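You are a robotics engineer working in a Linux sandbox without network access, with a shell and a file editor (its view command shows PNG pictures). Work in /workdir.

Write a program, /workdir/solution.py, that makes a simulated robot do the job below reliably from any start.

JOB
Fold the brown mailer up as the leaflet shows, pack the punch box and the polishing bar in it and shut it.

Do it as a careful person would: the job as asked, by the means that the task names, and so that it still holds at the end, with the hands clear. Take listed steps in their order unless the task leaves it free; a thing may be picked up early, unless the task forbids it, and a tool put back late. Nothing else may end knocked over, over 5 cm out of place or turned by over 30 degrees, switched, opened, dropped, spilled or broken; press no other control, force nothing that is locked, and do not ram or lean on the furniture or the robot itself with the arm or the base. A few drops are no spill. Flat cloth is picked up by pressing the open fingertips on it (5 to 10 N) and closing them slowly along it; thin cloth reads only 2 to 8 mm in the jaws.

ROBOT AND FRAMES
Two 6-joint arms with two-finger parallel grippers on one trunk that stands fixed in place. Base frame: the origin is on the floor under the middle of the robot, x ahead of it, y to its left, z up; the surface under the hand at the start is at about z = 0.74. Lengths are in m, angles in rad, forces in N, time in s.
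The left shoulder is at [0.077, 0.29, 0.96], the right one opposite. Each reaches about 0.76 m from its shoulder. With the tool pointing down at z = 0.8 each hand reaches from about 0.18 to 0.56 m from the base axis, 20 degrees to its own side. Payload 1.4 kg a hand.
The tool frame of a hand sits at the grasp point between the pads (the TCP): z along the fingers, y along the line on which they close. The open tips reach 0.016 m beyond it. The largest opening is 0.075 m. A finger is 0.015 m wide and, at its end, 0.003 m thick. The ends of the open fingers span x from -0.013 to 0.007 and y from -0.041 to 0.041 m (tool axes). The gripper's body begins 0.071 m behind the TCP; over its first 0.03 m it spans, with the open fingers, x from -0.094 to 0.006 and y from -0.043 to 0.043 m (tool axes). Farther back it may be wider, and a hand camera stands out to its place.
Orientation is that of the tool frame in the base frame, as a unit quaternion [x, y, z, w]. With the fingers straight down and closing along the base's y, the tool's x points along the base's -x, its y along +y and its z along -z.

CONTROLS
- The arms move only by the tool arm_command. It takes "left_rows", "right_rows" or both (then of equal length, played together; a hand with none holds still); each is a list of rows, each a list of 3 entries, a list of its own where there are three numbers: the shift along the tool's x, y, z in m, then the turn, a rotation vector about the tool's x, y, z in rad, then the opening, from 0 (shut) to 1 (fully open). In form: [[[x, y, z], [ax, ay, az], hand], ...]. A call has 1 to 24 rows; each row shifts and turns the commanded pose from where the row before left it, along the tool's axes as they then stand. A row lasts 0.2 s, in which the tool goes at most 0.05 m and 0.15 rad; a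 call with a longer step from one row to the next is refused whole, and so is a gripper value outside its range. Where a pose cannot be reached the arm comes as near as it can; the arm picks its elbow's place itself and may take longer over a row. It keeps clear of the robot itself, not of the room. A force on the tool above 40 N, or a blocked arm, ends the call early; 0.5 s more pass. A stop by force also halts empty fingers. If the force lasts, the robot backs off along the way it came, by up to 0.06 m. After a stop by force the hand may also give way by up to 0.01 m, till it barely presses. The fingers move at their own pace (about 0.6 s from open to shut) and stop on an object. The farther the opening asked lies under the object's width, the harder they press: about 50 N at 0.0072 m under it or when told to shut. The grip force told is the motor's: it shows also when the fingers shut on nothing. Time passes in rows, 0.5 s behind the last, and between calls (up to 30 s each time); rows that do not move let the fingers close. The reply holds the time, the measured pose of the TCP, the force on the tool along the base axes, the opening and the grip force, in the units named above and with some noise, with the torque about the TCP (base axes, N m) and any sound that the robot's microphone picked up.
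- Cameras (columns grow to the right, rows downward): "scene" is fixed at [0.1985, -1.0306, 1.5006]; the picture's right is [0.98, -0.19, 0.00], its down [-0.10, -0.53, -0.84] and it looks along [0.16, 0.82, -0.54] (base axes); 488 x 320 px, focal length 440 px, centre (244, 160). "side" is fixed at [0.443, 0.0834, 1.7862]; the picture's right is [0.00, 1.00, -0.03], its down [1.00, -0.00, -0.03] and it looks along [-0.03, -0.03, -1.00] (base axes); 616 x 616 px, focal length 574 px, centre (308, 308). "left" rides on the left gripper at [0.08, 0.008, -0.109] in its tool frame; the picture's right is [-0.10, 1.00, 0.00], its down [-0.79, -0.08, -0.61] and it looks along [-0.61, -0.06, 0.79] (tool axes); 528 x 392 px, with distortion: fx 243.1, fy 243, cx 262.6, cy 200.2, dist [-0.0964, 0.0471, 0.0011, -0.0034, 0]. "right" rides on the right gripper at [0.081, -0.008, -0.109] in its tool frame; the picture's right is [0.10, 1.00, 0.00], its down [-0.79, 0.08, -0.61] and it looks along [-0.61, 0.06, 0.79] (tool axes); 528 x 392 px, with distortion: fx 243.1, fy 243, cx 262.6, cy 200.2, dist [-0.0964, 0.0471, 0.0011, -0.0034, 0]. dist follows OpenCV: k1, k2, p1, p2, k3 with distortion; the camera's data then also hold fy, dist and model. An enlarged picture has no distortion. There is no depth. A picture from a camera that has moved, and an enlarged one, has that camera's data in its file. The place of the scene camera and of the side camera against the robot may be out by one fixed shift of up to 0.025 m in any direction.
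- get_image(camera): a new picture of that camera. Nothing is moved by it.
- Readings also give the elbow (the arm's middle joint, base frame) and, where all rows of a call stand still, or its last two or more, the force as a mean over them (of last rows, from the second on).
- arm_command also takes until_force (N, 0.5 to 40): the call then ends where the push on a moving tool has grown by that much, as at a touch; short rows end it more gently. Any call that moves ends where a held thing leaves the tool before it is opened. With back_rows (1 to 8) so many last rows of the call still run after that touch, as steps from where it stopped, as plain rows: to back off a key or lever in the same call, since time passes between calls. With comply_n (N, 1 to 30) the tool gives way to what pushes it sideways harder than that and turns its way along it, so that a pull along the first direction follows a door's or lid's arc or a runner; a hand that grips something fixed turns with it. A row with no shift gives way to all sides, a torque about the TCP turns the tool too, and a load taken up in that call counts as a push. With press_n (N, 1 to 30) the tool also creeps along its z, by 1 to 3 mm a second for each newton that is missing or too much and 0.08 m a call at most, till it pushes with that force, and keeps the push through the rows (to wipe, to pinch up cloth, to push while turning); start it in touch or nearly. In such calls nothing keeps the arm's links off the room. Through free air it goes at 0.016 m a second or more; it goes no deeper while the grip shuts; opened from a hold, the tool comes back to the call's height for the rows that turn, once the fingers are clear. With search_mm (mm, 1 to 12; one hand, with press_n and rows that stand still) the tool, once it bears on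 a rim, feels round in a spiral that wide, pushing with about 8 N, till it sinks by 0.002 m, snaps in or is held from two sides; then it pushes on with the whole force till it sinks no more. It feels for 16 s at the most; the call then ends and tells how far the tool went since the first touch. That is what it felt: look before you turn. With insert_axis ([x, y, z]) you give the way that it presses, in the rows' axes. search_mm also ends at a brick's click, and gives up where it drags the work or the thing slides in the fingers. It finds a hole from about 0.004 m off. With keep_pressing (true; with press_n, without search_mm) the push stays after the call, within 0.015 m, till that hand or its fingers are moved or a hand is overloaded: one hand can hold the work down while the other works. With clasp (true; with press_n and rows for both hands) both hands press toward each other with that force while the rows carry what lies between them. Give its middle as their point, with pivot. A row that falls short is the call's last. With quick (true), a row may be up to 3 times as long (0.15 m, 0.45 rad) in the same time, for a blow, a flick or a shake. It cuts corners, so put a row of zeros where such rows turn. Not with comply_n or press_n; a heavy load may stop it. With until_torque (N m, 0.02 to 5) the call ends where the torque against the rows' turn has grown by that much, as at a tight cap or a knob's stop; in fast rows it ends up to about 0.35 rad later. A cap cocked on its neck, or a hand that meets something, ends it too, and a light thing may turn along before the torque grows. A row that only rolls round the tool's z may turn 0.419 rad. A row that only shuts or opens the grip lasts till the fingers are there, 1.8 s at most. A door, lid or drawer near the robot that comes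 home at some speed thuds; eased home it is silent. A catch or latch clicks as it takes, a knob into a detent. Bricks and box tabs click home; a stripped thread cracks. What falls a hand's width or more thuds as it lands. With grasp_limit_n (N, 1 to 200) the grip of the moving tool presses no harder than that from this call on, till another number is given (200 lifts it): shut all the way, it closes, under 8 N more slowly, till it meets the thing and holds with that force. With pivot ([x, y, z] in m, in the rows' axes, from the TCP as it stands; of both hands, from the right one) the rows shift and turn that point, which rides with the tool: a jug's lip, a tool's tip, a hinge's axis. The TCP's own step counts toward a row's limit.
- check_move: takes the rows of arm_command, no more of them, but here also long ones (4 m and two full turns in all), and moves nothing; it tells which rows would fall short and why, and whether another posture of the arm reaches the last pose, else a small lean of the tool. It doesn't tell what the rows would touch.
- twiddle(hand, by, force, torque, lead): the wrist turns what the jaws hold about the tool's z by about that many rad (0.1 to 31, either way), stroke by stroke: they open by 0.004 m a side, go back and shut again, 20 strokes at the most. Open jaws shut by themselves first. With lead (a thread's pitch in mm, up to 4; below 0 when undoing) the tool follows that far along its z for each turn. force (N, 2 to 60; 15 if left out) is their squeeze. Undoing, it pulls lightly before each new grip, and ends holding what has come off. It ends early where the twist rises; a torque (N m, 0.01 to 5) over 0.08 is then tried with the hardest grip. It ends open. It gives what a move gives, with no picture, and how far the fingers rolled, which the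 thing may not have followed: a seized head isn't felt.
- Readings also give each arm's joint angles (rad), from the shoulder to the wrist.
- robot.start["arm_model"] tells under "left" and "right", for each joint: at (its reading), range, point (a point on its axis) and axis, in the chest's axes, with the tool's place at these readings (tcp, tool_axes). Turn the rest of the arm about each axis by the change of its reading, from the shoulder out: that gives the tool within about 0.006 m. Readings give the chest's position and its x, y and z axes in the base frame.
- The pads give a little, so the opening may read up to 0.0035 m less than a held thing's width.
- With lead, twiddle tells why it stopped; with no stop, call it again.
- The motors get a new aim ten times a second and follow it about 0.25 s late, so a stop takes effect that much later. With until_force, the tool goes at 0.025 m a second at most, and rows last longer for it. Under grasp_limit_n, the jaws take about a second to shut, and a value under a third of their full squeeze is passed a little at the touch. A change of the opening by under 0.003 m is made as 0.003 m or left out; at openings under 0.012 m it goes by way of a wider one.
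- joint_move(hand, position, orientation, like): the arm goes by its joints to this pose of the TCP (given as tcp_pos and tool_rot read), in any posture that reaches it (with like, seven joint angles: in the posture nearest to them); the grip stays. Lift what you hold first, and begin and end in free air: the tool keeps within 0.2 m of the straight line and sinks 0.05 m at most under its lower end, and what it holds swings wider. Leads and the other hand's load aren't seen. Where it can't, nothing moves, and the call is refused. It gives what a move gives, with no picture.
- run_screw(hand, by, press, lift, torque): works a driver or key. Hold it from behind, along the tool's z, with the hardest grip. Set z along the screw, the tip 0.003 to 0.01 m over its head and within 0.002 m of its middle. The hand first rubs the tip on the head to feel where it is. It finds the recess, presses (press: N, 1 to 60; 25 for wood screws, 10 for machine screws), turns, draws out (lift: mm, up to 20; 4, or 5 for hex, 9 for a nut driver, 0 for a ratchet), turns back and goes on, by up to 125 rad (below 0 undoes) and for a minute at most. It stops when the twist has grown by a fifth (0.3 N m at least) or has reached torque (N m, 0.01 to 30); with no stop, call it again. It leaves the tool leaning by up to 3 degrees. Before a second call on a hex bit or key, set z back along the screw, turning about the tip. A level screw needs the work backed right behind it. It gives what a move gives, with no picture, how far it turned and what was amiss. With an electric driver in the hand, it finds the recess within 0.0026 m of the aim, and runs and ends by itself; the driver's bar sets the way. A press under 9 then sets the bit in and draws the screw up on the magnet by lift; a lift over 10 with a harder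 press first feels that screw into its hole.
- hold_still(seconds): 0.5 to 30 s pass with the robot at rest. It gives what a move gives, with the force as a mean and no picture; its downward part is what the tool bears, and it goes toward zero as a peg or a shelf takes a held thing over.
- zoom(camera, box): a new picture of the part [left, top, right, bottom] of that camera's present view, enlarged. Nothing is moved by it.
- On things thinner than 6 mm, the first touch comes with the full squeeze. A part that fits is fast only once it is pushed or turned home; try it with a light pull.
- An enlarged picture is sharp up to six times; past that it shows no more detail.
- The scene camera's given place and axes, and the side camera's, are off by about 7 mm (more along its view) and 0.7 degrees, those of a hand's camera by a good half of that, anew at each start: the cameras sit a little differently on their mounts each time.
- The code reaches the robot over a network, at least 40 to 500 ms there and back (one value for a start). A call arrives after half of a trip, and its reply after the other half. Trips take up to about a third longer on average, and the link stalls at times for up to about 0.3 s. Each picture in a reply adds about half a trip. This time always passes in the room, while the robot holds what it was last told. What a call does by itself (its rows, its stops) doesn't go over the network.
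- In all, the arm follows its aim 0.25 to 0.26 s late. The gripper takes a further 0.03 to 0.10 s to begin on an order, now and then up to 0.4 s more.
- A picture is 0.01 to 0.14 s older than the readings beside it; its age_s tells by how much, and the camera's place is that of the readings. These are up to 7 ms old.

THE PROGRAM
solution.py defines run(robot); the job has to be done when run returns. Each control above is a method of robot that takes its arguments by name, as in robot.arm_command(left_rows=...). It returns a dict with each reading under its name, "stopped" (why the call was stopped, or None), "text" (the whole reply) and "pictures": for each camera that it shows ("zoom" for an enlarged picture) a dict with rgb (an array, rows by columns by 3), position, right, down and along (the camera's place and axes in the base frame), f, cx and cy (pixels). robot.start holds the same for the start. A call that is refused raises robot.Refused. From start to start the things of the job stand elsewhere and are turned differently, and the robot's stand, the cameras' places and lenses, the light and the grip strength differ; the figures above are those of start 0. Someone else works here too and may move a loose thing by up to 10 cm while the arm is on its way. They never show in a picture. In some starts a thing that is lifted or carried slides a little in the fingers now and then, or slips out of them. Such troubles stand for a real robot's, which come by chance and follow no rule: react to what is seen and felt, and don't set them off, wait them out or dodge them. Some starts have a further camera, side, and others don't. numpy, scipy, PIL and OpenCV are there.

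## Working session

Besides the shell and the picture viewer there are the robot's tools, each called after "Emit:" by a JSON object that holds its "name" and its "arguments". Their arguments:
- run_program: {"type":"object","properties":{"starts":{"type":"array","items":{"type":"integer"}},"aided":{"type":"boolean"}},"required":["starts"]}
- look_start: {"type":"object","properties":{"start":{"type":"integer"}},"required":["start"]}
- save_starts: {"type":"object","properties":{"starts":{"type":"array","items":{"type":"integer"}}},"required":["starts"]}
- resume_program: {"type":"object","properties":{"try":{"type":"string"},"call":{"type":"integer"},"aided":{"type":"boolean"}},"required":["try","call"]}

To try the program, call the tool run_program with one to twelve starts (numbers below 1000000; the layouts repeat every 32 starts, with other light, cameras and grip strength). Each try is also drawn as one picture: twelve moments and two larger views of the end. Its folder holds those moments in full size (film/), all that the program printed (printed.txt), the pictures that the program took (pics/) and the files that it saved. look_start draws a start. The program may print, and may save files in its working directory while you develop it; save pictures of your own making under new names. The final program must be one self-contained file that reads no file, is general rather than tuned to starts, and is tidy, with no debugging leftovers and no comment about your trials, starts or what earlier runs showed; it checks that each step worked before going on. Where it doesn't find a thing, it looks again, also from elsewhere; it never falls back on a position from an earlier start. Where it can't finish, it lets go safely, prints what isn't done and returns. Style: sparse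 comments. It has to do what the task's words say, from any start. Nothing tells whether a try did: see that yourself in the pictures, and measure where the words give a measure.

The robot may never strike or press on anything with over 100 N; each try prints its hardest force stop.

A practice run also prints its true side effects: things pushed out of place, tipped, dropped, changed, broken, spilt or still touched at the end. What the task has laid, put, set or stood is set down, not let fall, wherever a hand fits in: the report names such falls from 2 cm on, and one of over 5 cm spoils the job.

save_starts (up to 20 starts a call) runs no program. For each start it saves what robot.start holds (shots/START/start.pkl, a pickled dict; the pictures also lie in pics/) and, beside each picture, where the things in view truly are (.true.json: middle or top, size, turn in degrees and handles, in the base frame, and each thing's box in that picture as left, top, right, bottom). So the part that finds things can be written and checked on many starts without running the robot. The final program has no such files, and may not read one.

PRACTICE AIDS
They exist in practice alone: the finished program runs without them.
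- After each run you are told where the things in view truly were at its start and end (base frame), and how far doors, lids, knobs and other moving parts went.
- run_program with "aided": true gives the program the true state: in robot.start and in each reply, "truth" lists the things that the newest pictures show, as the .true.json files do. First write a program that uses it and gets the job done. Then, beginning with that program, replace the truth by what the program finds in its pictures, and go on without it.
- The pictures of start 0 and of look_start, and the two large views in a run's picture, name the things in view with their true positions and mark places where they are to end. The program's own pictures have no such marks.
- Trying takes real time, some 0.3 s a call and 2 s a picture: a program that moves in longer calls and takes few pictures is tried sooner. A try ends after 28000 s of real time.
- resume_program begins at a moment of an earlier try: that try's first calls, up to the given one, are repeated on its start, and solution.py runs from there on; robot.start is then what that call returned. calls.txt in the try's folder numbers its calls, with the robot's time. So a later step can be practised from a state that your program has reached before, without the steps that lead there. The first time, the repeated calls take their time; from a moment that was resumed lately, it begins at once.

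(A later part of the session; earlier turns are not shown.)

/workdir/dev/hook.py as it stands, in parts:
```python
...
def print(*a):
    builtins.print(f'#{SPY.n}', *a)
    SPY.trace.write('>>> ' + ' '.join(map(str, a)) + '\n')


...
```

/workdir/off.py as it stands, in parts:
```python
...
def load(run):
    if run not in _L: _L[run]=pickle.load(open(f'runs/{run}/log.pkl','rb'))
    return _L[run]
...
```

```bash
cd /workdir
cat ends.py; cat ends2.py; python3 ends.py 082; ls pics/ends_082*; cmp solution.py bak/solution_082.py && echo same; cat runs/082_*/printed.txt
```

```text
import sys, glob, cv2, numpy as np
run=sys.argv[1]
tiles=[]
for d in sorted(glob.glob(f'runs/{run}_*')):
    im=cv2.imread(d+'/film.png')[600:1000,0:640]
    f=sorted(glob.glob(d+'/film/*.png'))[-1]
    im=cv2.imread(f)
    im=cv2.resize(im,(488,320))
    cv2.putText(im,d.split('start')[1],(5,20),0,.7,(0,255,255),2)
    tiles.append(im)
while len(tiles)%3: tiles.append(np.zeros_like(tiles[0]))
cv2.imwrite(f'pics/ends_{run}.png',np.vstack([np.hstack(tiles[i:i+3]) for i in range(0,len(tiles),3)]))
import sys, glob, cv2, numpy as np
run=sys.argv[1]
tiles=[]
for s in sys.argv[2:]:
    d=f'runs/{run}_start{s}'
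    fs=sorted(glob.glob(d+'/pics/*.png'))
    pick=[[f for f in fs if f.endswith(c+'.png')][-1] for c in ('left','right')]
    for f in pick:
        im=cv2.resize(cv2.imread(f),(396,294))
        cv2.putText(im,s+' '+f.split('/')[-1],(5,20),0,.6,(0,255,255),2)
        tiles.append(im)
while len(tiles)%4: tiles.append(np.zeros_like(tiles[0]))
cv2.imwrite(f'pics/ends2_{run}.png',np.vstack([np.hstack(tiles[i:i+4]) for i in range(0,len(tiles),4)]))
pics/ends_082.png
same
raise the lid: stopped in row 16 (right hand): the held thing left the tool; the commanded pose is now the measured one
pack the punch box: stopped in row 3 (left hand): the held thing left the tool; the commanded pose is now the measured one
```

View /workdir/pics/ends_082.png

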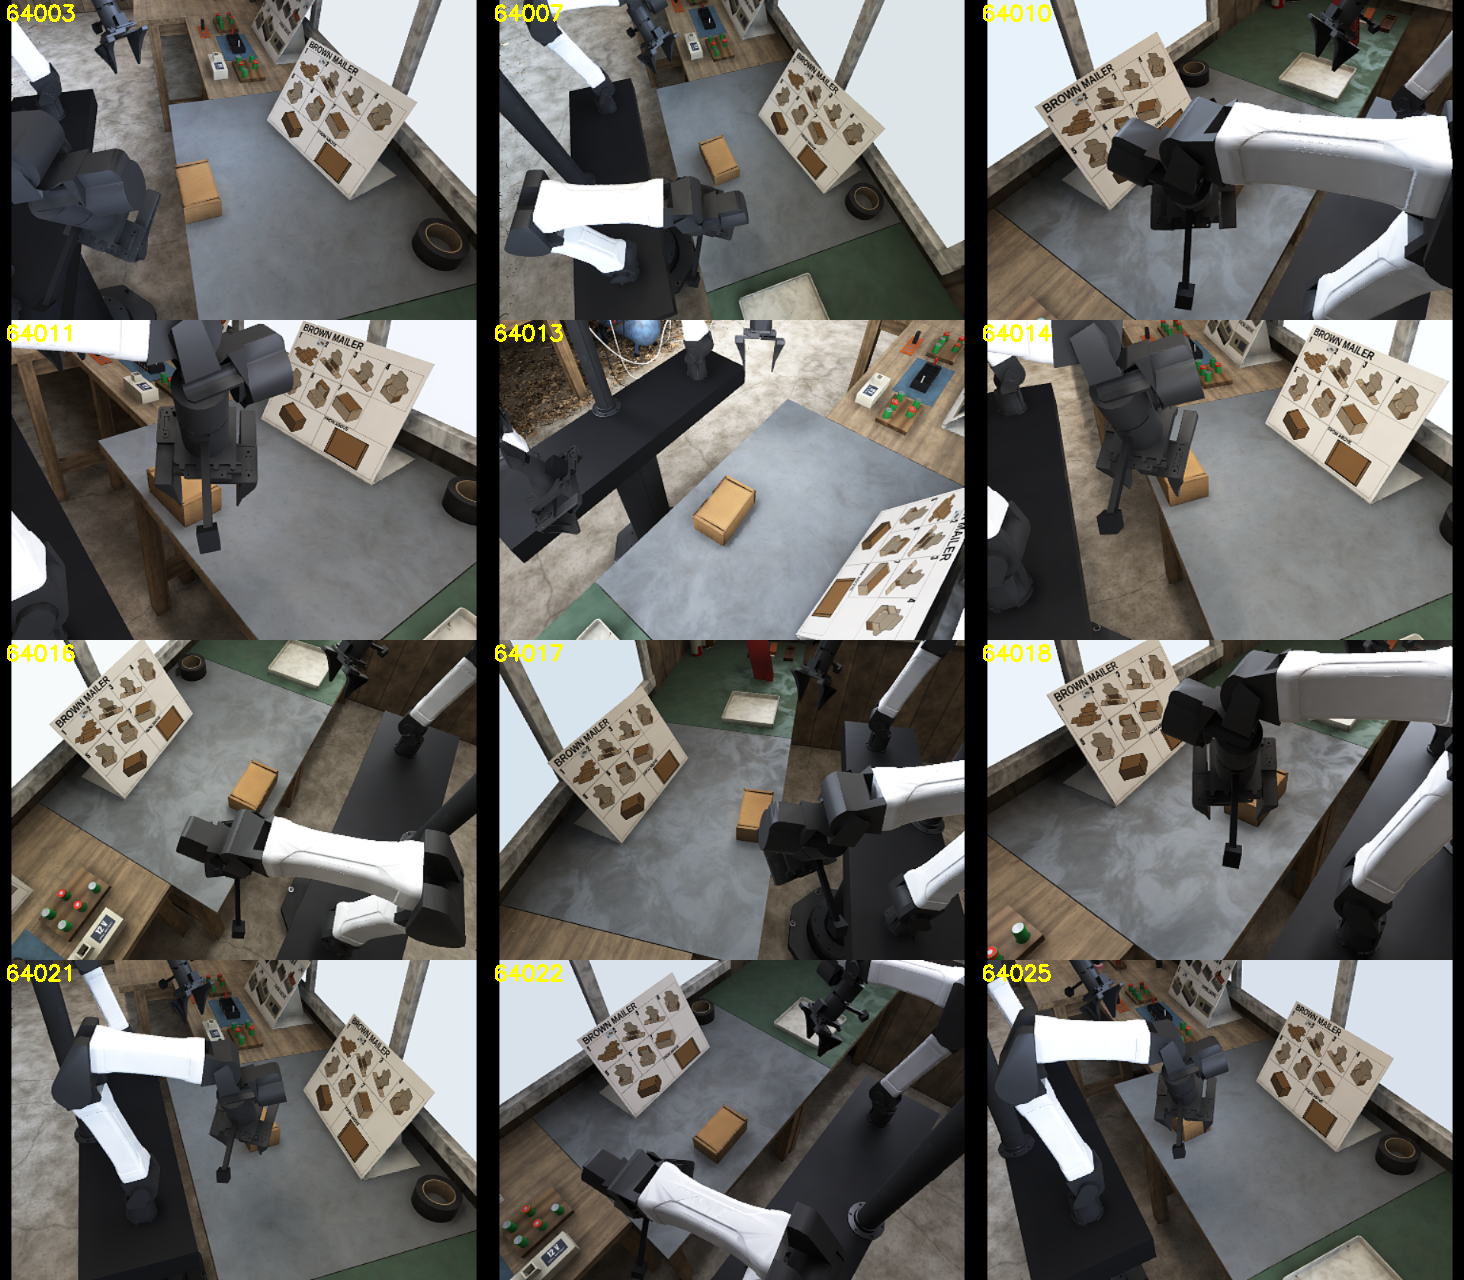

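View /workdir/runs/082_start64025/film.png

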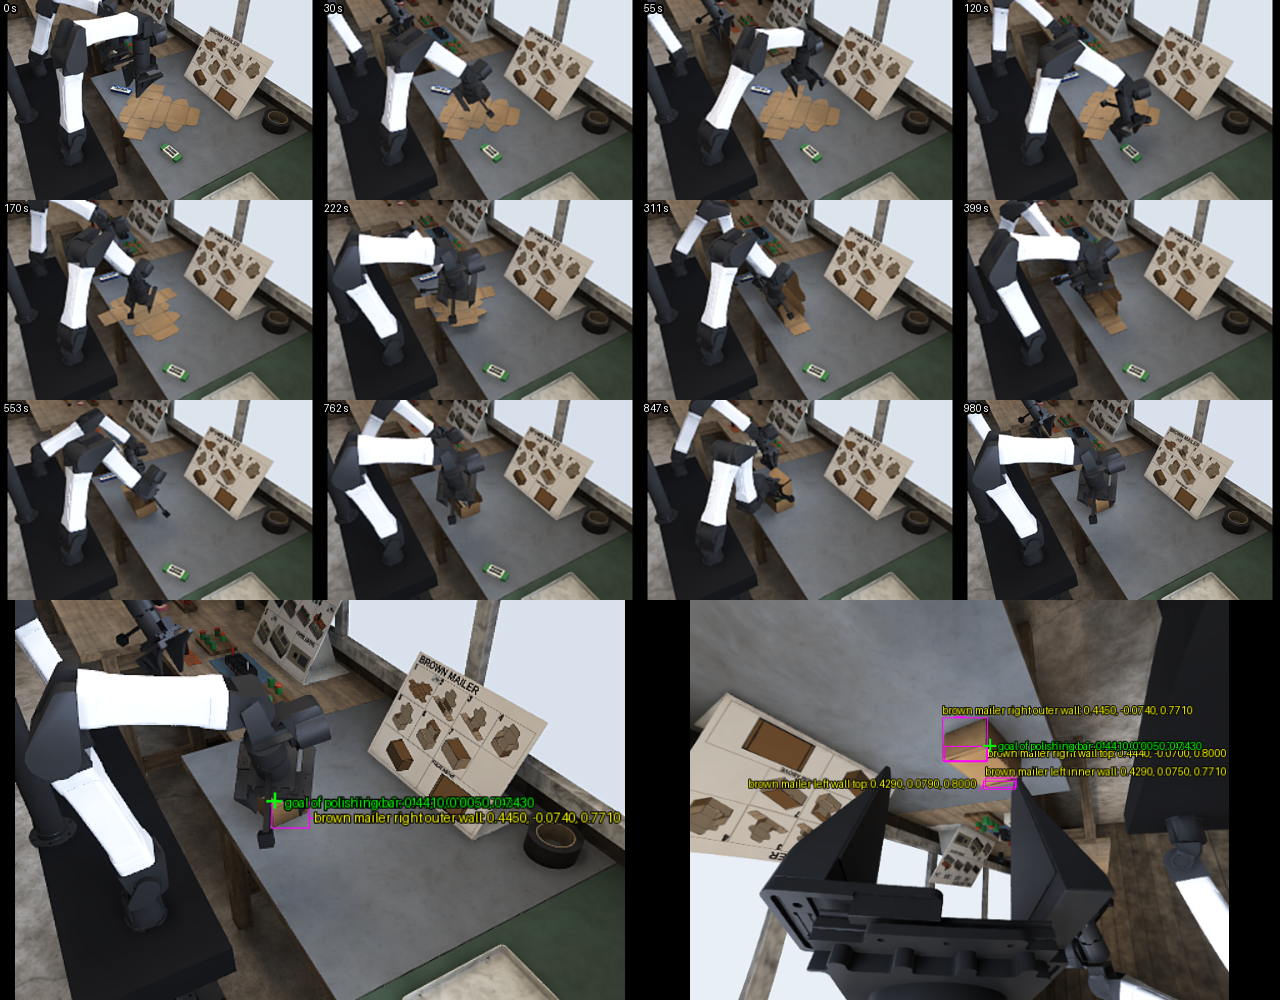

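```bash
cd /workdir; python3 - <<'E'
import glob,cv2,json,numpy as np
tiles=[]
for d in sorted(glob.glob('runs/082_*')):
    fs=sorted(glob.glob(d+'/pics/*.png'),key=lambda f:int(f.split('/')[-1].split('_')[0]))[-4:]
    hand=[f for f in fs if json.load(open(f[:-4]+'.json')).get('position',[0,0,2])[2]<1.25][-2:]
    for f in hand:
        im=cv2.resize(cv2.imread(f),(330,245)); cv2.putText(im,d[-5:]+' '+f.split('/')[-1][:3],(5,20),0,.6,(0,255,255),2); tiles.append(im)
while len(tiles)%4: tiles.append(np.zeros_like(tiles[0]))
cv2.imwrite('pics/close_082.png',np.vstack([np.hstack(tiles[i:i+4]) for i in range(0,len(tiles),4)])); print(len(tiles))
E
```

```text
24
```

View /workdir/pics/close_082.png

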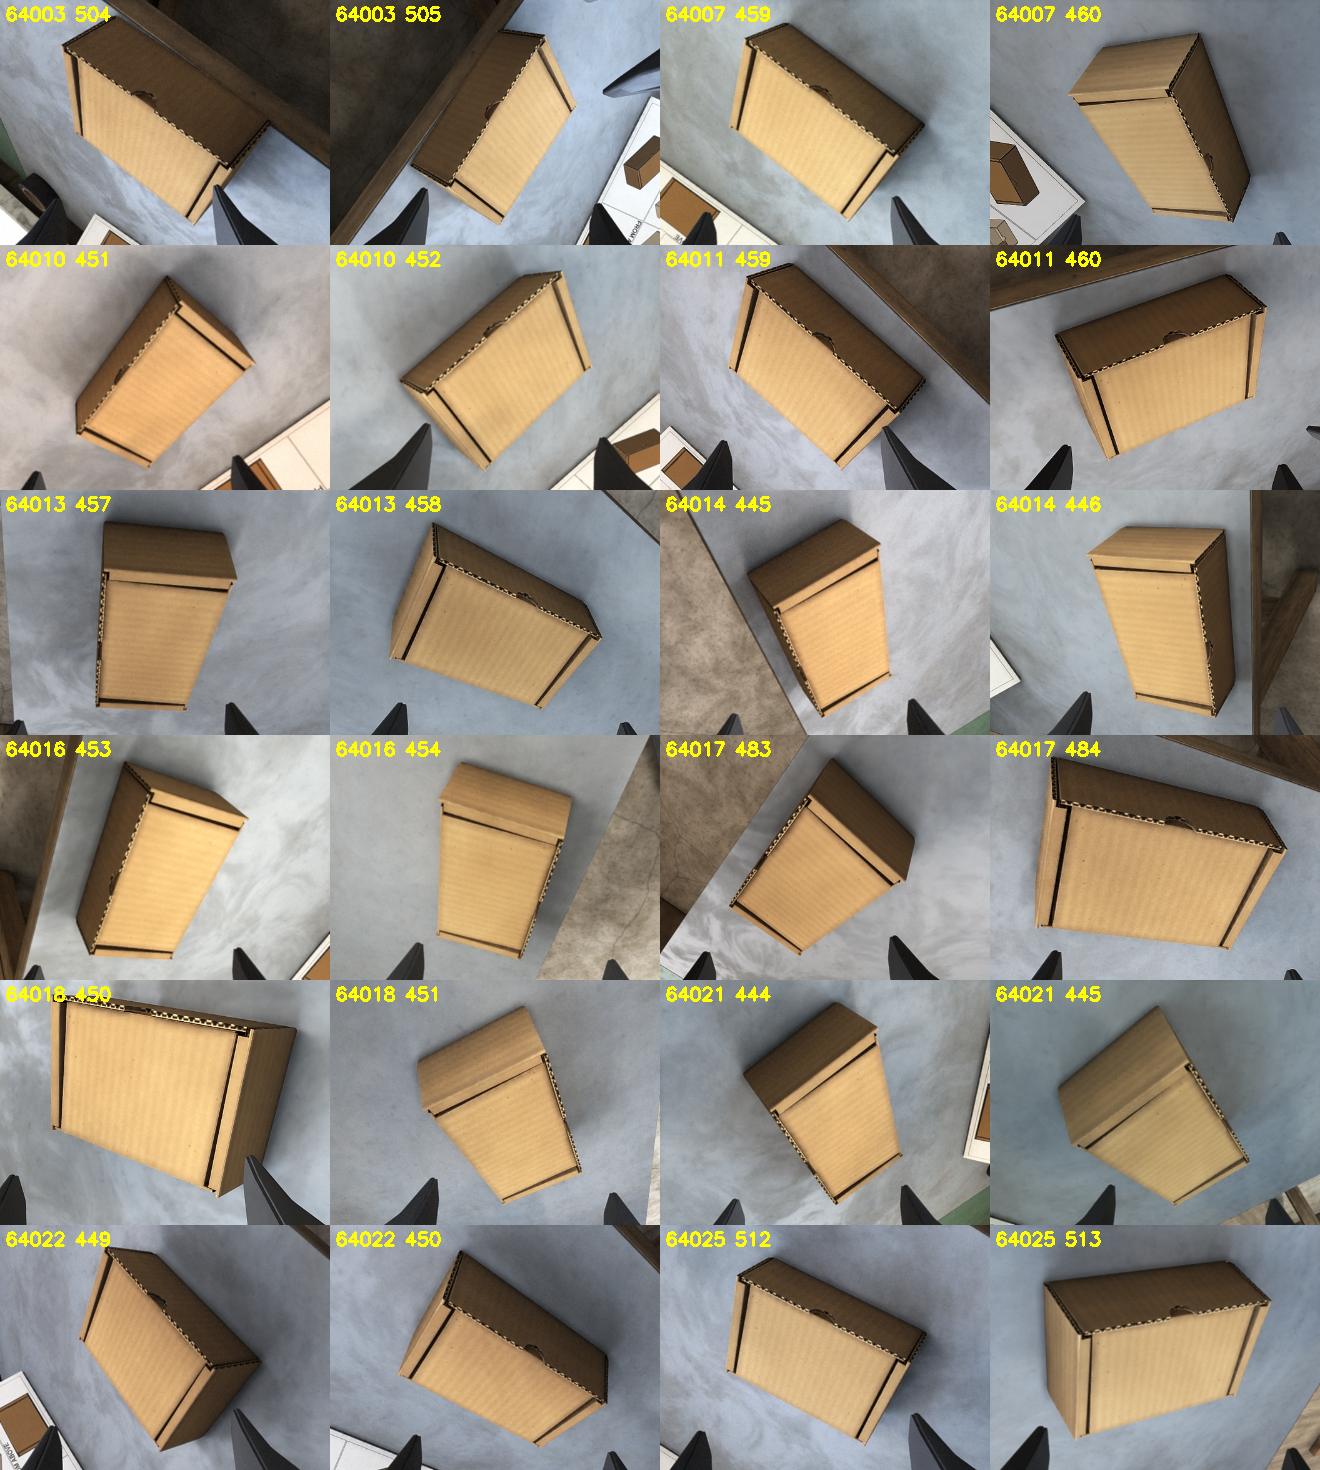

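Emit:
{"name": "run_program", "arguments": {"starts": [96000,96001,96005,96008,96009,96012,96015,96019,96023,96026,96027,96029]}}

```text
start 96000: the program ran to its end; ended at 815 s after 405 calls; force stops 0; side effects: none; picture: runs/083_start96000/film.png
truly, at the start (base frame, m): brown mailer middle [0.44, 0.008, 0.741], turned -121.0 degrees; punch box middle [0.474, 0.32, 0.748], turned -146.0 degrees; brown mailer inside top [0.444, 0.006, 0.743], turned -121.0 degrees; polishing bar middle [0.347, -0.271, 0.748], turned 19.0 degrees; battery cover middle [0.48, 0.635, 0.77], turned -90.0 degrees; brown mailer right front ear middle [0.326, -0.035, 0.741], turned to -0.0 degrees (shut 90.0, open 0.0); brown mailer right inner wall middle [0.351, -0.14, 0.741], turned to -0.0 degrees (shut 90.0, open 0.0); brown mailer right wall top middle [0.367, -0.113, 0.741], turned to -0.0 degrees (shut 90.0, open 0.0); brown mailer right outer wall middle [0.384, -0.085, 0.741], turned to -0.0 degrees (shut 90.0, open 0.0); battery cell middle [0.575, 0.535, 0.765], turned 90.0 degrees; battery cell middle [0.575, 0.59, 0.765], turned 90.0 degrees; brown mailer front wall middle [0.375, 0.047, 0.741], turned to 0.0 degrees (shut 90.0, open 0.0); battery cell middle [0.575, 0.645, 0.765], turned 90.0 degrees; brown mailer right back ear middle [0.455, -0.113, 0.741], turned to 0.0 degrees (shut 90.0, open 0.0); cell block middle [0.605, 0.59, 0.748], turned -90.0 degrees; battery cell middle [0.635, 0.59, 0.765], turned 90.0 degrees
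truly, at the end (base frame, m): brown mailer middle [0.42, 0.007, 0.741], turned -88.0 degrees; punch box middle [0.425, 0.009, 0.751], turned 95.0 degrees; brown mailer inside top [0.424, 0.007, 0.743], turned -88.0 degrees; polishing bar middle [0.424, 0.002, 0.768], turned -90.0 degrees; brown mailer left wall top middle [0.418, 0.082, 0.8], turned to 93.8 degrees (shut 90.0, open 0.0); brown mailer right wall top middle [0.423, -0.068, 0.8], turned to 92.3 degrees (shut 90.0, open 0.0); brown mailer left front ear middle [0.391, 0.081, 0.77], turned to 89.4 degrees (shut 90.0, open 0.0); brown mailer right front ear middle [0.395, -0.069, 0.77], turned to 89.4 degrees (shut 90.0, open 0.0); brown mailer left outer wall middle [0.418, 0.085, 0.771], turned to 89.5 degrees (shut 90.0, open 0.0); brown mailer right outer wall middle [0.423, -0.072, 0.771], turned to 89.5 degrees (shut 90.0, open 0.0); brown mailer left inner wall middle [0.418, 0.078, 0.771], turned to 85.4 degrees (shut 90.0, open 0.0); brown mailer left lid wing middle [0.42, 0.074, 0.777], turned to 90.6 degrees (shut 90.0, open 0.0); brown mailer right inner wall middle [0.423, -0.064, 0.771], turned to 87.0 degrees (shut 90.0, open 0.0); brown mailer right lid wing middle [0.424, -0.059, 0.777], turned to 92.8 degrees (shut 90.0, open 0.0); brown mailer left back ear middle [0.444, 0.083, 0.769], turned to 89.4 degrees (shut 90.0, open 0.0); brown mailer right back ear middle [0.449, -0.067, 0.769], turned to 89.4 degrees (shut 90.0, open 0.0)
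truly, parts that move: brown mailer right front ear turns from 90 (shut) to 0 (open) degrees: -0 at the start, -1.7 to 162.3 on the way, 89.4 at the end; brown mailer right inner wall turns from 90 (shut) to 0 (open) degrees: -0 at the start, -0 to 109.3 on the way, 87 at the end; brown mailer right wall top turns from 90 (shut) to 0 (open) degrees: -0 at the start, -0 to 94.9 on the way, 92.3 at the end; brown mailer right outer wall turns from 90 (shut) to 0 (open) degrees: -0 at the start, -0.1 to 90.4 on the way, 89.5 at the end; brown mailer front wall turns from 90 (shut) to 0 (open) degrees: 0 at the start, 0 to 135.8 on the way, 89.1 at the end; brown mailer right back ear turns from 90 (shut) to 0 (open) degrees: 0 at the start, -0.1 to 156.2 on the way, 89.4 at the end; brown mailer left front ear turns from 90 (shut) to 0 (open) degrees: -0 at the start, -1.8 to 161.4 on the way, 89.4 at the end; brown mailer left inner wall turns from 90 (shut) to 0 (open) degrees: -0 at the start, -0 to 108.9 on the way, 85.4 at the end

start 96001: the program ran to its end; ended at 1089 s after 449 calls; force stops 0; side effects: none; picture: runs/083_start96001/film.png
truly, at the start (base frame, m): brown mailer middle [0.453, -0.016, 0.741], turned 11.0 degrees; punch box middle [0.335, 0.335, 0.748], turned -161.0 degrees; brown mailer inside top [0.452, -0.013, 0.743], turned 11.0 degrees; polishing bar middle [0.556, -0.209, 0.748], turned -111.0 degrees; brown mailer tuck flap middle [0.41, 0.203, 0.741], turned to -0.0 degrees (shut 90.0, open 0.0); brown mailer lid middle [0.424, 0.133, 0.741], turned to -0.0 degrees (shut 90.0, open 0.0); brown mailer left lid wing middle [0.337, 0.116, 0.741], turned to 0.0 degrees (shut 90.0, open 0.0); white tray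 middle [0.45, -0.56, 0.752], turned -90.0 degrees; brown mailer right lid wing middle [0.51, 0.15, 0.741], turned to 0.0 degrees (shut 90.0, open 0.0); brown mailer back wall middle [0.438, 0.059, 0.741], turned to -0.0 degrees (shut 90.0, open 0.0); brown mailer left back ear middle [0.345, 0.039, 0.741], turned to 0.0 degrees (shut 90.0, open 0.0); brown mailer right back ear middle [0.532, 0.076, 0.741], turned to 0.0 degrees (shut 90.0, open 0.0); brown mailer left outer wall middle [0.347, -0.037, 0.741], turned to -0.0 degrees (shut 90.0, open 0.0); brown mailer left wall top middle [0.315, -0.044, 0.741], turned to -0.0 degrees (shut 90.0, open 0.0); brown mailer right outer wall middle [0.559, 0.004, 0.741], turned to -0.0 degrees (shut 90.0, open 0.0); brown mailer left inner wall middle [0.283, -0.05, 0.741], turned to -0.0 degrees (shut 90.0, open 0.0)
truly, at the end (base frame, m): brown mailer middle [0.433, 0.003, 0.741], turned -89.0 degrees; punch box middle [0.438, 0.002, 0.751], turned 95.0 degrees; brown mailer inside top [0.437, 0.003, 0.743], turned -89.0 degrees; polishing bar middle [0.437, 0.004, 0.768], turned -92.0 degrees; brown mailer left wall top middle [0.431, 0.078, 0.8], turned to 93.3 degrees (shut 90.0, open 0.0); brown mailer right wall top middle [0.435, -0.072, 0.8], turned to 93.0 degrees (shut 90.0, open 0.0); brown mailer left front ear middle [0.404, 0.078, 0.77], turned to 89.4 degrees (shut 90.0, open 0.0); brown mailer left outer wall middle [0.431, 0.082, 0.771], turned to 89.5 degrees (shut 90.0, open 0.0); brown mailer right front ear middle [0.407, -0.073, 0.77], turned to 89.4 degrees (shut 90.0, open 0.0); brown mailer left inner wall middle [0.431, 0.075, 0.771], turned to 86.0 degrees (shut 90.0, open 0.0); brown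 mailer left lid wing middle [0.433, 0.07, 0.777], turned to 91.5 degrees (shut 90.0, open 0.0); brown mailer right outer wall middle [0.435, -0.075, 0.771], turned to 89.5 degrees (shut 90.0, open 0.0); brown mailer left back ear middle [0.457, 0.079, 0.769], turned to 89.4 degrees (shut 90.0, open 0.0); brown mailer right inner wall middle [0.435, -0.068, 0.771], turned to 86.3 degrees (shut 90.0, open 0.0); brown mailer right lid wing middle [0.436, -0.063, 0.777], turned to 91.9 degrees (shut 90.0, open 0.0); brown mailer right back ear middle [0.461, -0.071, 0.769], turned to 89.4 degrees (shut 90.0, open 0.0)
truly, parts that move: brown mailer tuck flap turns from 90 (shut) to 0 (open) degrees: -0 at the start, -11.9 to 129.2 on the way, 88.1 at the end; brown mailer lid turns from 90 (shut) to 0 (open) degrees: -0 at the start, -2 to 91.5 on the way, 91.5 at the end; brown mailer left lid wing turns from 90 (shut) to 0 (open) degrees: 0 at the start, -1.5 to 158.9 on the way, 91.5 at the end; brown mailer right lid wing turns from 90 (shut) to 0 (open) degrees: 0 at the start, -0.2 to 159.7 on the way, 91.9 at the end; brown mailer back wall turns from 90 (shut) to 0 (open) degrees: -0 at the start, -0.3 to 133.9 on the way, 91.3 at the end; brown mailer left back ear turns from 90 (shut) to 0 (open) degrees: 0 at the start, 0 to 153.9 on the way, 89.4 at the end; brown mailer right back ear turns from 90 (shut) to 0 (open) degrees: 0 at the start, -1 to 151.4 on the way, 89.4 at the end; brown mailer left outer wall turns from 90 (shut) to 0 (open) degrees: -0 at the start, -0.1 to 90.4 on the way, 89.5 at the end
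find the blank and the items: row 15 (row 15: the arm would meet the robot's body; short by 0.008 m and 0.035 rad)

start 96005: the program ran to its end; ended at 795 s after 413 calls; force stops 0; side effects: none; picture: runs/083_start96005/film.png
truly, at the start (base frame, m): brown mailer middle [0.386, 0.104, 0.741], turned -166.0 degrees; punch box middle [0.497, 0.287, 0.748], turned 179.0 degrees; brown mailer inside top [0.387, 0.1, 0.743], turned -166.0 degrees; polishing bar middle [0.269, -0.239, 0.748], turned 76.0 degrees; brown mailer right lid wing middle [0.337, -0.065, 0.741], turned to 0.0 degrees (shut 90.0, open 0.0); brown mailer right back ear middle [0.312, 0.007, 0.741], turned to 0.0 degrees (shut 90.0, open 0.0); brown mailer lid middle [0.423, -0.044, 0.741], turned to -0.0 degrees (shut 90.0, open 0.0); brown mailer tuck flap middle [0.44, -0.114, 0.741], turned to -0.0 degrees (shut 90.0, open 0.0); brown mailer back wall middle [0.405, 0.029, 0.741], turned to -0.0 degrees (shut 90.0, open 0.0); brown mailer right outer wall middle [0.281, 0.078, 0.741], turned to -0.0 degrees (shut 90.0, open 0.0); brown mailer right wall top middle [0.25, 0.07, 0.741], turned to -0.0 degrees (shut 90.0, open 0.0); brown mailer right inner wall middle [0.219, 0.062, 0.741], turned to -0.0 degrees (shut 90.0, open 0.0); brown mailer left lid wing middle [0.509, -0.023, 0.741], turned to 0.0 degrees (shut 90.0, open 0.0); brown mailer left back ear middle [0.497, 0.054, 0.741], turned to 0.0 degrees (shut 90.0, open 0.0); brown mailer right front ear middle [0.275, 0.154, 0.741], turned to -0.0 degrees (shut 90.0, open 0.0); brown mailer front wall middle [0.368, 0.178, 0.741], turned to 0.0 degrees (shut 90.0, open 0.0)
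truly, at the end (base frame, m): brown mailer middle [0.407, 0.005, 0.741], turned -87.0 degrees; punch box middle [0.411, 0.007, 0.751], turned 97.0 degrees; brown mailer inside top [0.411, 0.005, 0.743], turned -87.0 degrees; polishing bar middle [0.41, 0.005, 0.768], turned -91.0 degrees; brown mailer left wall top middle [0.403, 0.08, 0.8], turned to 93.8 degrees (shut 90.0, open 0.0); brown mailer right wall top middle [0.411, -0.07, 0.8], turned to 92.2 degrees (shut 90.0, open 0.0); brown mailer left front ear middle [0.376, 0.079, 0.77], turned to 89.4 degrees (shut 90.0, open 0.0); brown mailer right front ear middle [0.383, -0.071, 0.77], turned to 89.4 degrees (shut 90.0, open 0.0); brown mailer left outer wall middle [0.403, 0.084, 0.771], turned to 89.5 degrees (shut 90.0, open 0.0); brown mailer right outer wall middle [0.411, -0.073, 0.771], turned to 89.5 degrees (shut 90.0, open 0.0); brown mailer left lid wing middle [0.405, 0.072, 0.777], turned to 89.7 degrees (shut 90.0, open 0.0); brown mailer left inner wall middle [0.403, 0.077, 0.771], turned to 85.5 degrees (shut 90.0, open 0.0); brown mailer right inner wall middle [0.41, -0.066, 0.771], turned to 87.1 degrees (shut 90.0, open 0.0); brown mailer right lid wing middle [0.412, -0.06, 0.777], turned to 94.1 degrees (shut 90.0, open 0.0); brown mailer left back ear middle [0.429, 0.082, 0.769], turned to 89.4 degrees (shut 90.0, open 0.0); brown mailer right back ear middle [0.437, -0.068, 0.769], turned to 89.4 degrees (shut 90.0, open 0.0)
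truly, parts that move: brown mailer right lid wing turns from 90 (shut) to 0 (open) degrees: 0 at the start, -1.5 to 165.1 on the way, 94.1 at the end; brown mailer right back ear turns from 90 (shut) to 0 (open) degrees: 0 at the start, -0.3 to 156.3 on the way, 89.4 at the end; brown mailer lid turns from 90 (shut) to 0 (open) degrees: -0 at the start, -5.4 to 91.5 on the way, 91.5 at the end; brown mailer tuck flap turns from 90 (shut) to 0 (open) degrees: -0 at the start, -11.6 to 129.5 on the way, 88.1 at the end; brown mailer back wall turns from 90 (shut) to 0 (open) degrees: -0 at the start, -0.2 to 134.4 on the way, 91.3 at the end; brown mailer right outer wall turns from 90 (shut) to 0 (open) degrees: -0 at the start, -0.1 to 90.4 on the way, 89.5 at the end; brown mailer right wall top turns from 90 (shut) to 0 (open) degrees: -0 at the start, -0.1 to 94.9 on the way, 92.2 at the end; brown mailer right inner wall turns from 90 (shut) to 0 (open) degrees: -0 at the start, -0.1 to 110 on the way, 87.1 at the end

start 96008: the program ran to its end; ended at 930 s after 421 calls; force stops 0; side effects: none; picture: runs/083_start96008/film.png
truly, at the start (base frame, m): brown mailer middle [0.413, 0.066, 0.741], turned -97.0 degrees; punch box middle [0.423, 0.359, 0.748], turned 125.0 degrees; brown mailer inside top [0.417, 0.065, 0.743], turned -97.0 degrees; polishing bar middle [0.432, -0.291, 0.748], turned -141.0 degrees; brown mailer right front ear middle [0.326, -0.02, 0.741], turned to -0.0 degrees (shut 90.0, open 0.0); brown mailer right inner wall middle [0.392, -0.106, 0.741], turned to -0.0 degrees (shut 90.0, open 0.0); brown mailer right wall top middle [0.396, -0.074, 0.741], turned to -0.0 degrees (shut 90.0, open 0.0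); brown mailer right outer wall middle [0.4, -0.041, 0.741], turned to -0.0 degrees (shut 90.0, open 0.0); brown mailer right back ear middle [0.476, -0.038, 0.741], turned to 0.0 degrees (shut 90.0, open 0.0); brown mailer front wall middle [0.336, 0.075, 0.741], turned to 0.0 degrees (shut 90.0, open 0.0); brown mailer left front ear middle [0.349, 0.17, 0.741], turned to -0.0 degrees (shut 90.0, open 0.0); brown mailer back wall middle [0.489, 0.057, 0.741], turned to -0.0 degrees (shut 90.0, open 0.0); brown mailer left outer wall middle [0.425, 0.173, 0.741], turned to -0.0 degrees (shut 90.0, open 0.0); brown mailer right lid wing middle [0.553, -0.04, 0.741], turned to 0.0 degrees (shut 90.0, open 0.0); brown mailer left wall top middle [0.429, 0.206, 0.741], turned to -0.0 degrees (shut 90.0, open 0.0); brown mailer left inner wall middle [0.433, 0.237, 0.741], turned to -0.0 degrees (shut 90.0, open 0.0)
truly, at the end (base frame, m): brown mailer middle [0.427, 0.003, 0.741], turned -89.0 degrees; punch box middle [0.429, 0.004, 0.751], turned 95.0 degrees; brown mailer inside top [0.431, 0.003, 0.743], turned -89.0 degrees; polishing bar middle [0.43, 0.002, 0.768], turned 88.0 degrees; brown mailer left wall top middle [0.426, 0.078, 0.8], turned to 93.6 degrees (shut 90.0, open 0.0); brown mailer right wall top middle [0.428, -0.072, 0.8], turned to 92.3 degrees (shut 90.0, open 0.0); brown mailer left front ear middle [0.398, 0.077, 0.77], turned to 89.4 degrees (shut 90.0, open 0.0); brown mailer left outer wall middle [0.425, 0.081, 0.771], turned to 89.5 degrees (shut 90.0, open 0.0); brown mailer right front ear middle [0.4, -0.073, 0.77], turned to 89.4 degrees (shut 90.0, open 0.0); brown mailer left inner wall middle [0.426, 0.074, 0.771], turned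 to 85.7 degrees (shut 90.0, open 0.0); brown mailer left lid wing middle [0.427, 0.069, 0.777], turned to 91.0 degrees (shut 90.0, open 0.0); brown mailer right outer wall middle [0.428, -0.076, 0.771], turned to 89.5 degrees (shut 90.0, open 0.0); brown mailer right inner wall middle [0.428, -0.069, 0.771], turned to 87.0 degrees (shut 90.0, open 0.0); brown mailer right lid wing middle [0.429, -0.063, 0.777], turned to 94.2 degrees (shut 90.0, open 0.0); brown mailer left back ear middle [0.452, 0.078, 0.769], turned to 89.4 degrees (shut 90.0, open 0.0); brown mailer right back ear middle [0.454, -0.072, 0.769], turned to 89.4 degrees (shut 90.0, open 0.0)
truly, parts that move: brown mailer right front ear turns from 90 (shut) to 0 (open) degrees: -0 at the start, -1.7 to 162.3 on the way, 89.4 at the end; brown mailer right inner wall turns from 90 (shut) to 0 (open) degrees: -0 at the start, -0.1 to 111.2 on the way, 87 at the end; brown mailer right wall top turns from 90 (shut) to 0 (open) degrees: -0 at the start, -0 to 94.9 on the way, 92.3 at the end; brown mailer right outer wall turns from 90 (shut) to 0 (open) degrees: -0 at the start, -0.1 to 90.4 on the way, 89.5 at the end; brown mailer right back ear turns from 90 (shut) to 0 (open) degrees: 0 at the start, 0 to 151.4 on the way, 89.4 at the end; brown mailer front wall turns from 90 (shut) to 0 (open) degrees: 0 at the start, 0 to 135.7 on the way, 89.1 at the end; brown mailer left front ear turns from 90 (shut) to 0 (open) degrees: -0 at the start, -1.8 to 162.4 on the way, 89.4 at the end; brown mailer back wall turns from 90 (shut) to 0 (open) degrees: -0 at the start, -0.5 to 132.7 on the way, 91.3 at the end

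start 96009: the program ran to its end; ended at 866 s after 391 calls; force stops 0; side effects: none; picture: runs/083_start96009/film.png
truly, at the start (base frame, m): brown mailer middle [0.445, -0.005, 0.741], turned -111.0 degrees; punch box middle [0.437, 0.357, 0.748], turned 62.0 degrees; brown mailer inside top [0.449, -0.007, 0.743], turned -111.0 degrees; polishing bar middle [0.622, -0.186, 0.748], turned 4.0 degrees; brown mailer left front ear middle [0.409, 0.111, 0.741], turned to -0.0 degrees (shut 90.0, open 0.0); brown mailer left wall top middle [0.496, 0.126, 0.741], turned to -0.0 degrees (shut 90.0, open 0.0); brown mailer left outer wall middle [0.484, 0.096, 0.741], turned to -0.0 degrees (shut 90.0, open 0.0); brown mailer left inner wall middle [0.507, 0.156, 0.741], turned to -0.0 degrees (shut 90.0, open 0.0); brown mailer front wall middle [0.374, 0.022, 0.741], turned to 0.0 degrees (shut 90.0, open 0.0); white tray middle [0.5, -0.56, 0.752], turned -90.0 degrees; brown mailer left back ear middle [0.55, 0.057, 0.741], turned to 0.0 degrees (shut 90.0, open 0.0); brown mailer right front ear middle [0.341, -0.067, 0.741], turned to -0.0 degrees (shut 90.0, open 0.0); brown mailer back wall middle [0.517, -0.033, 0.741], turned to -0.0 degrees (shut 90.0, open 0.0); brown mailer right outer wall middle [0.406, -0.106, 0.741], turned to -0.0 degrees (shut 90.0, open 0.0); brown mailer left lid wing middle [0.619, 0.023, 0.741], turned to 0.0 degrees (shut 90.0, open 0.0); brown mailer right wall top middle [0.395, -0.137, 0.741], turned to -0.0 degrees (shut 90.0, open 0.0)
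truly, at the end (base frame, m): brown mailer middle [0.428, -0.001, 0.741], turned -87.0 degrees; punch box middle [0.433, 0.002, 0.751], turned -84.0 degrees; brown mailer inside top [0.432, -0.001, 0.743], turned -87.0 degrees; polishing bar middle [0.434, 0.003, 0.768], turned 89.0 degrees; brown mailer left wall top middle [0.424, 0.074, 0.8], turned to 92.7 degrees (shut 90.0, open 0.0); brown mailer right wall top middle [0.432, -0.076, 0.8], turned to 92.3 degrees (shut 90.0, open 0.0); brown mailer left front ear middle [0.397, 0.073, 0.77], turned to 89.4 degrees (shut 90.0, open 0.0); brown mailer right front ear middle [0.404, -0.077, 0.77], turned to 89.4 degrees (shut 90.0, open 0.0); brown mailer left outer wall middle [0.424, 0.078, 0.771], turned to 89.5 degrees (shut 90.0, open 0.0); brown mailer left inner wall middle [0.425, 0.071, 0.771], turned to 86.5 degrees (shut 90.0, open 0.0); brown mailer left lid wing middle [0.426, 0.066, 0.777], turned to 91.7 degrees (shut 90.0, open 0.0); brown mailer right outer wall middle [0.432, -0.079, 0.771], turned to 89.5 degrees (shut 90.0, open 0.0); brown mailer right inner wall middle [0.431, -0.072, 0.771], turned to 87.0 degrees (shut 90.0, open 0.0); brown mailer right lid wing middle [0.433, -0.066, 0.777], turned to 93.3 degrees (shut 90.0, open 0.0); brown mailer left back ear middle [0.451, 0.076, 0.769], turned to 89.4 degrees (shut 90.0, open 0.0); brown mailer right back ear middle [0.458, -0.074, 0.769], turned to 89.4 degrees (shut 90.0, open 0.0)
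truly, parts that move: brown mailer left front ear turns from 90 (shut) to 0 (open) degrees: -0 at the start, -1.5 to 162.6 on the way, 89.4 at the end; brown mailer left wall top turns from 90 (shut) to 0 (open) degrees: -0 at the start, -0 to 98.3 on the way, 92.7 at the end; brown mailer left outer wall turns from 90 (shut) to 0 (open) degrees: -0 at the start, -0.1 to 90.5 on the way, 89.5 at the end; brown mailer left inner wall turns from 90 (shut) to 0 (open) degrees: -0 at the start, -0 to 110.2 on the way, 86.5 at the end; brown mailer front wall turns from 90 (shut) to 0 (open) degrees: 0 at the start, 0 to 135.5 on the way, 89.1 at the end; brown mailer left back ear turns from 90 (shut) to 0 (open) degrees: 0 at the start, -0.7 to 156.3 on the way, 89.4 at the end; brown mailer right front ear turns from 90 (shut) to 0 (open) degrees: -0 at the start, -1.4 to 163.4 on the way, 89.4 at the end; brown mailer back wall turns from 90 (shut) to 0 (open) degrees: -0 at the start, -0.1 to 134.1 on the way, 91.3 at the end

start 96012: the program ran to its end; ended at 940 s after 391 calls; force stops 0; side effects: none; picture: runs/083_start96012/film.png
truly, at the start (base frame, m): brown mailer middle [0.508, 0.186, 0.741], turned -173.0 degrees; punch box middle [0.52, 0.362, 0.748], turned -102.0 degrees; brown mailer inside top [0.509, 0.182, 0.743], turned -173.0 degrees; polishing bar middle [0.435, -0.172, 0.748], turned 123.0 degrees; brown mailer right lid wing middle [0.439, 0.024, 0.741], turned to 0.0 degrees (shut 90.0, open 0.0); brown mailer right back ear middle [0.423, 0.099, 0.741], turned to 0.0 degrees (shut 90.0, open 0.0); brown mailer right inner wall middle [0.337, 0.165, 0.741], turned to -0.0 degrees (shut 90.0, open 0.0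); brown mailer right wall top middle [0.369, 0.169, 0.741], turned to -0.0 degrees (shut 90.0, open 0.0); brown mailer right outer wall middle [0.401, 0.173, 0.741], turned to -0.0 degrees (shut 90.0, open 0.0); brown mailer lid middle [0.527, 0.034, 0.741], turned to -0.0 degrees (shut 90.0, open 0.0); brown mailer tuck flap middle [0.535, -0.037, 0.741], turned to -0.0 degrees (shut 90.0, open 0.0); brown mailer back wall middle [0.518, 0.109, 0.741], turned to -0.0 degrees (shut 90.0, open 0.0); brown mailer right front ear middle [0.405, 0.249, 0.741], turned to -0.0 degrees (shut 90.0, open 0.0); brown mailer left lid wing middle [0.614, 0.045, 0.741], turned to 0.0 degrees (shut 90.0, open 0.0); brown mailer front wall middle [0.499, 0.262, 0.741], turned to 0.0 degrees (shut 90.0, open 0.0); brown mailer left back ear middle [0.612, 0.122, 0.741], turned to 0.0 degrees (shut 90.0, open 0.0)
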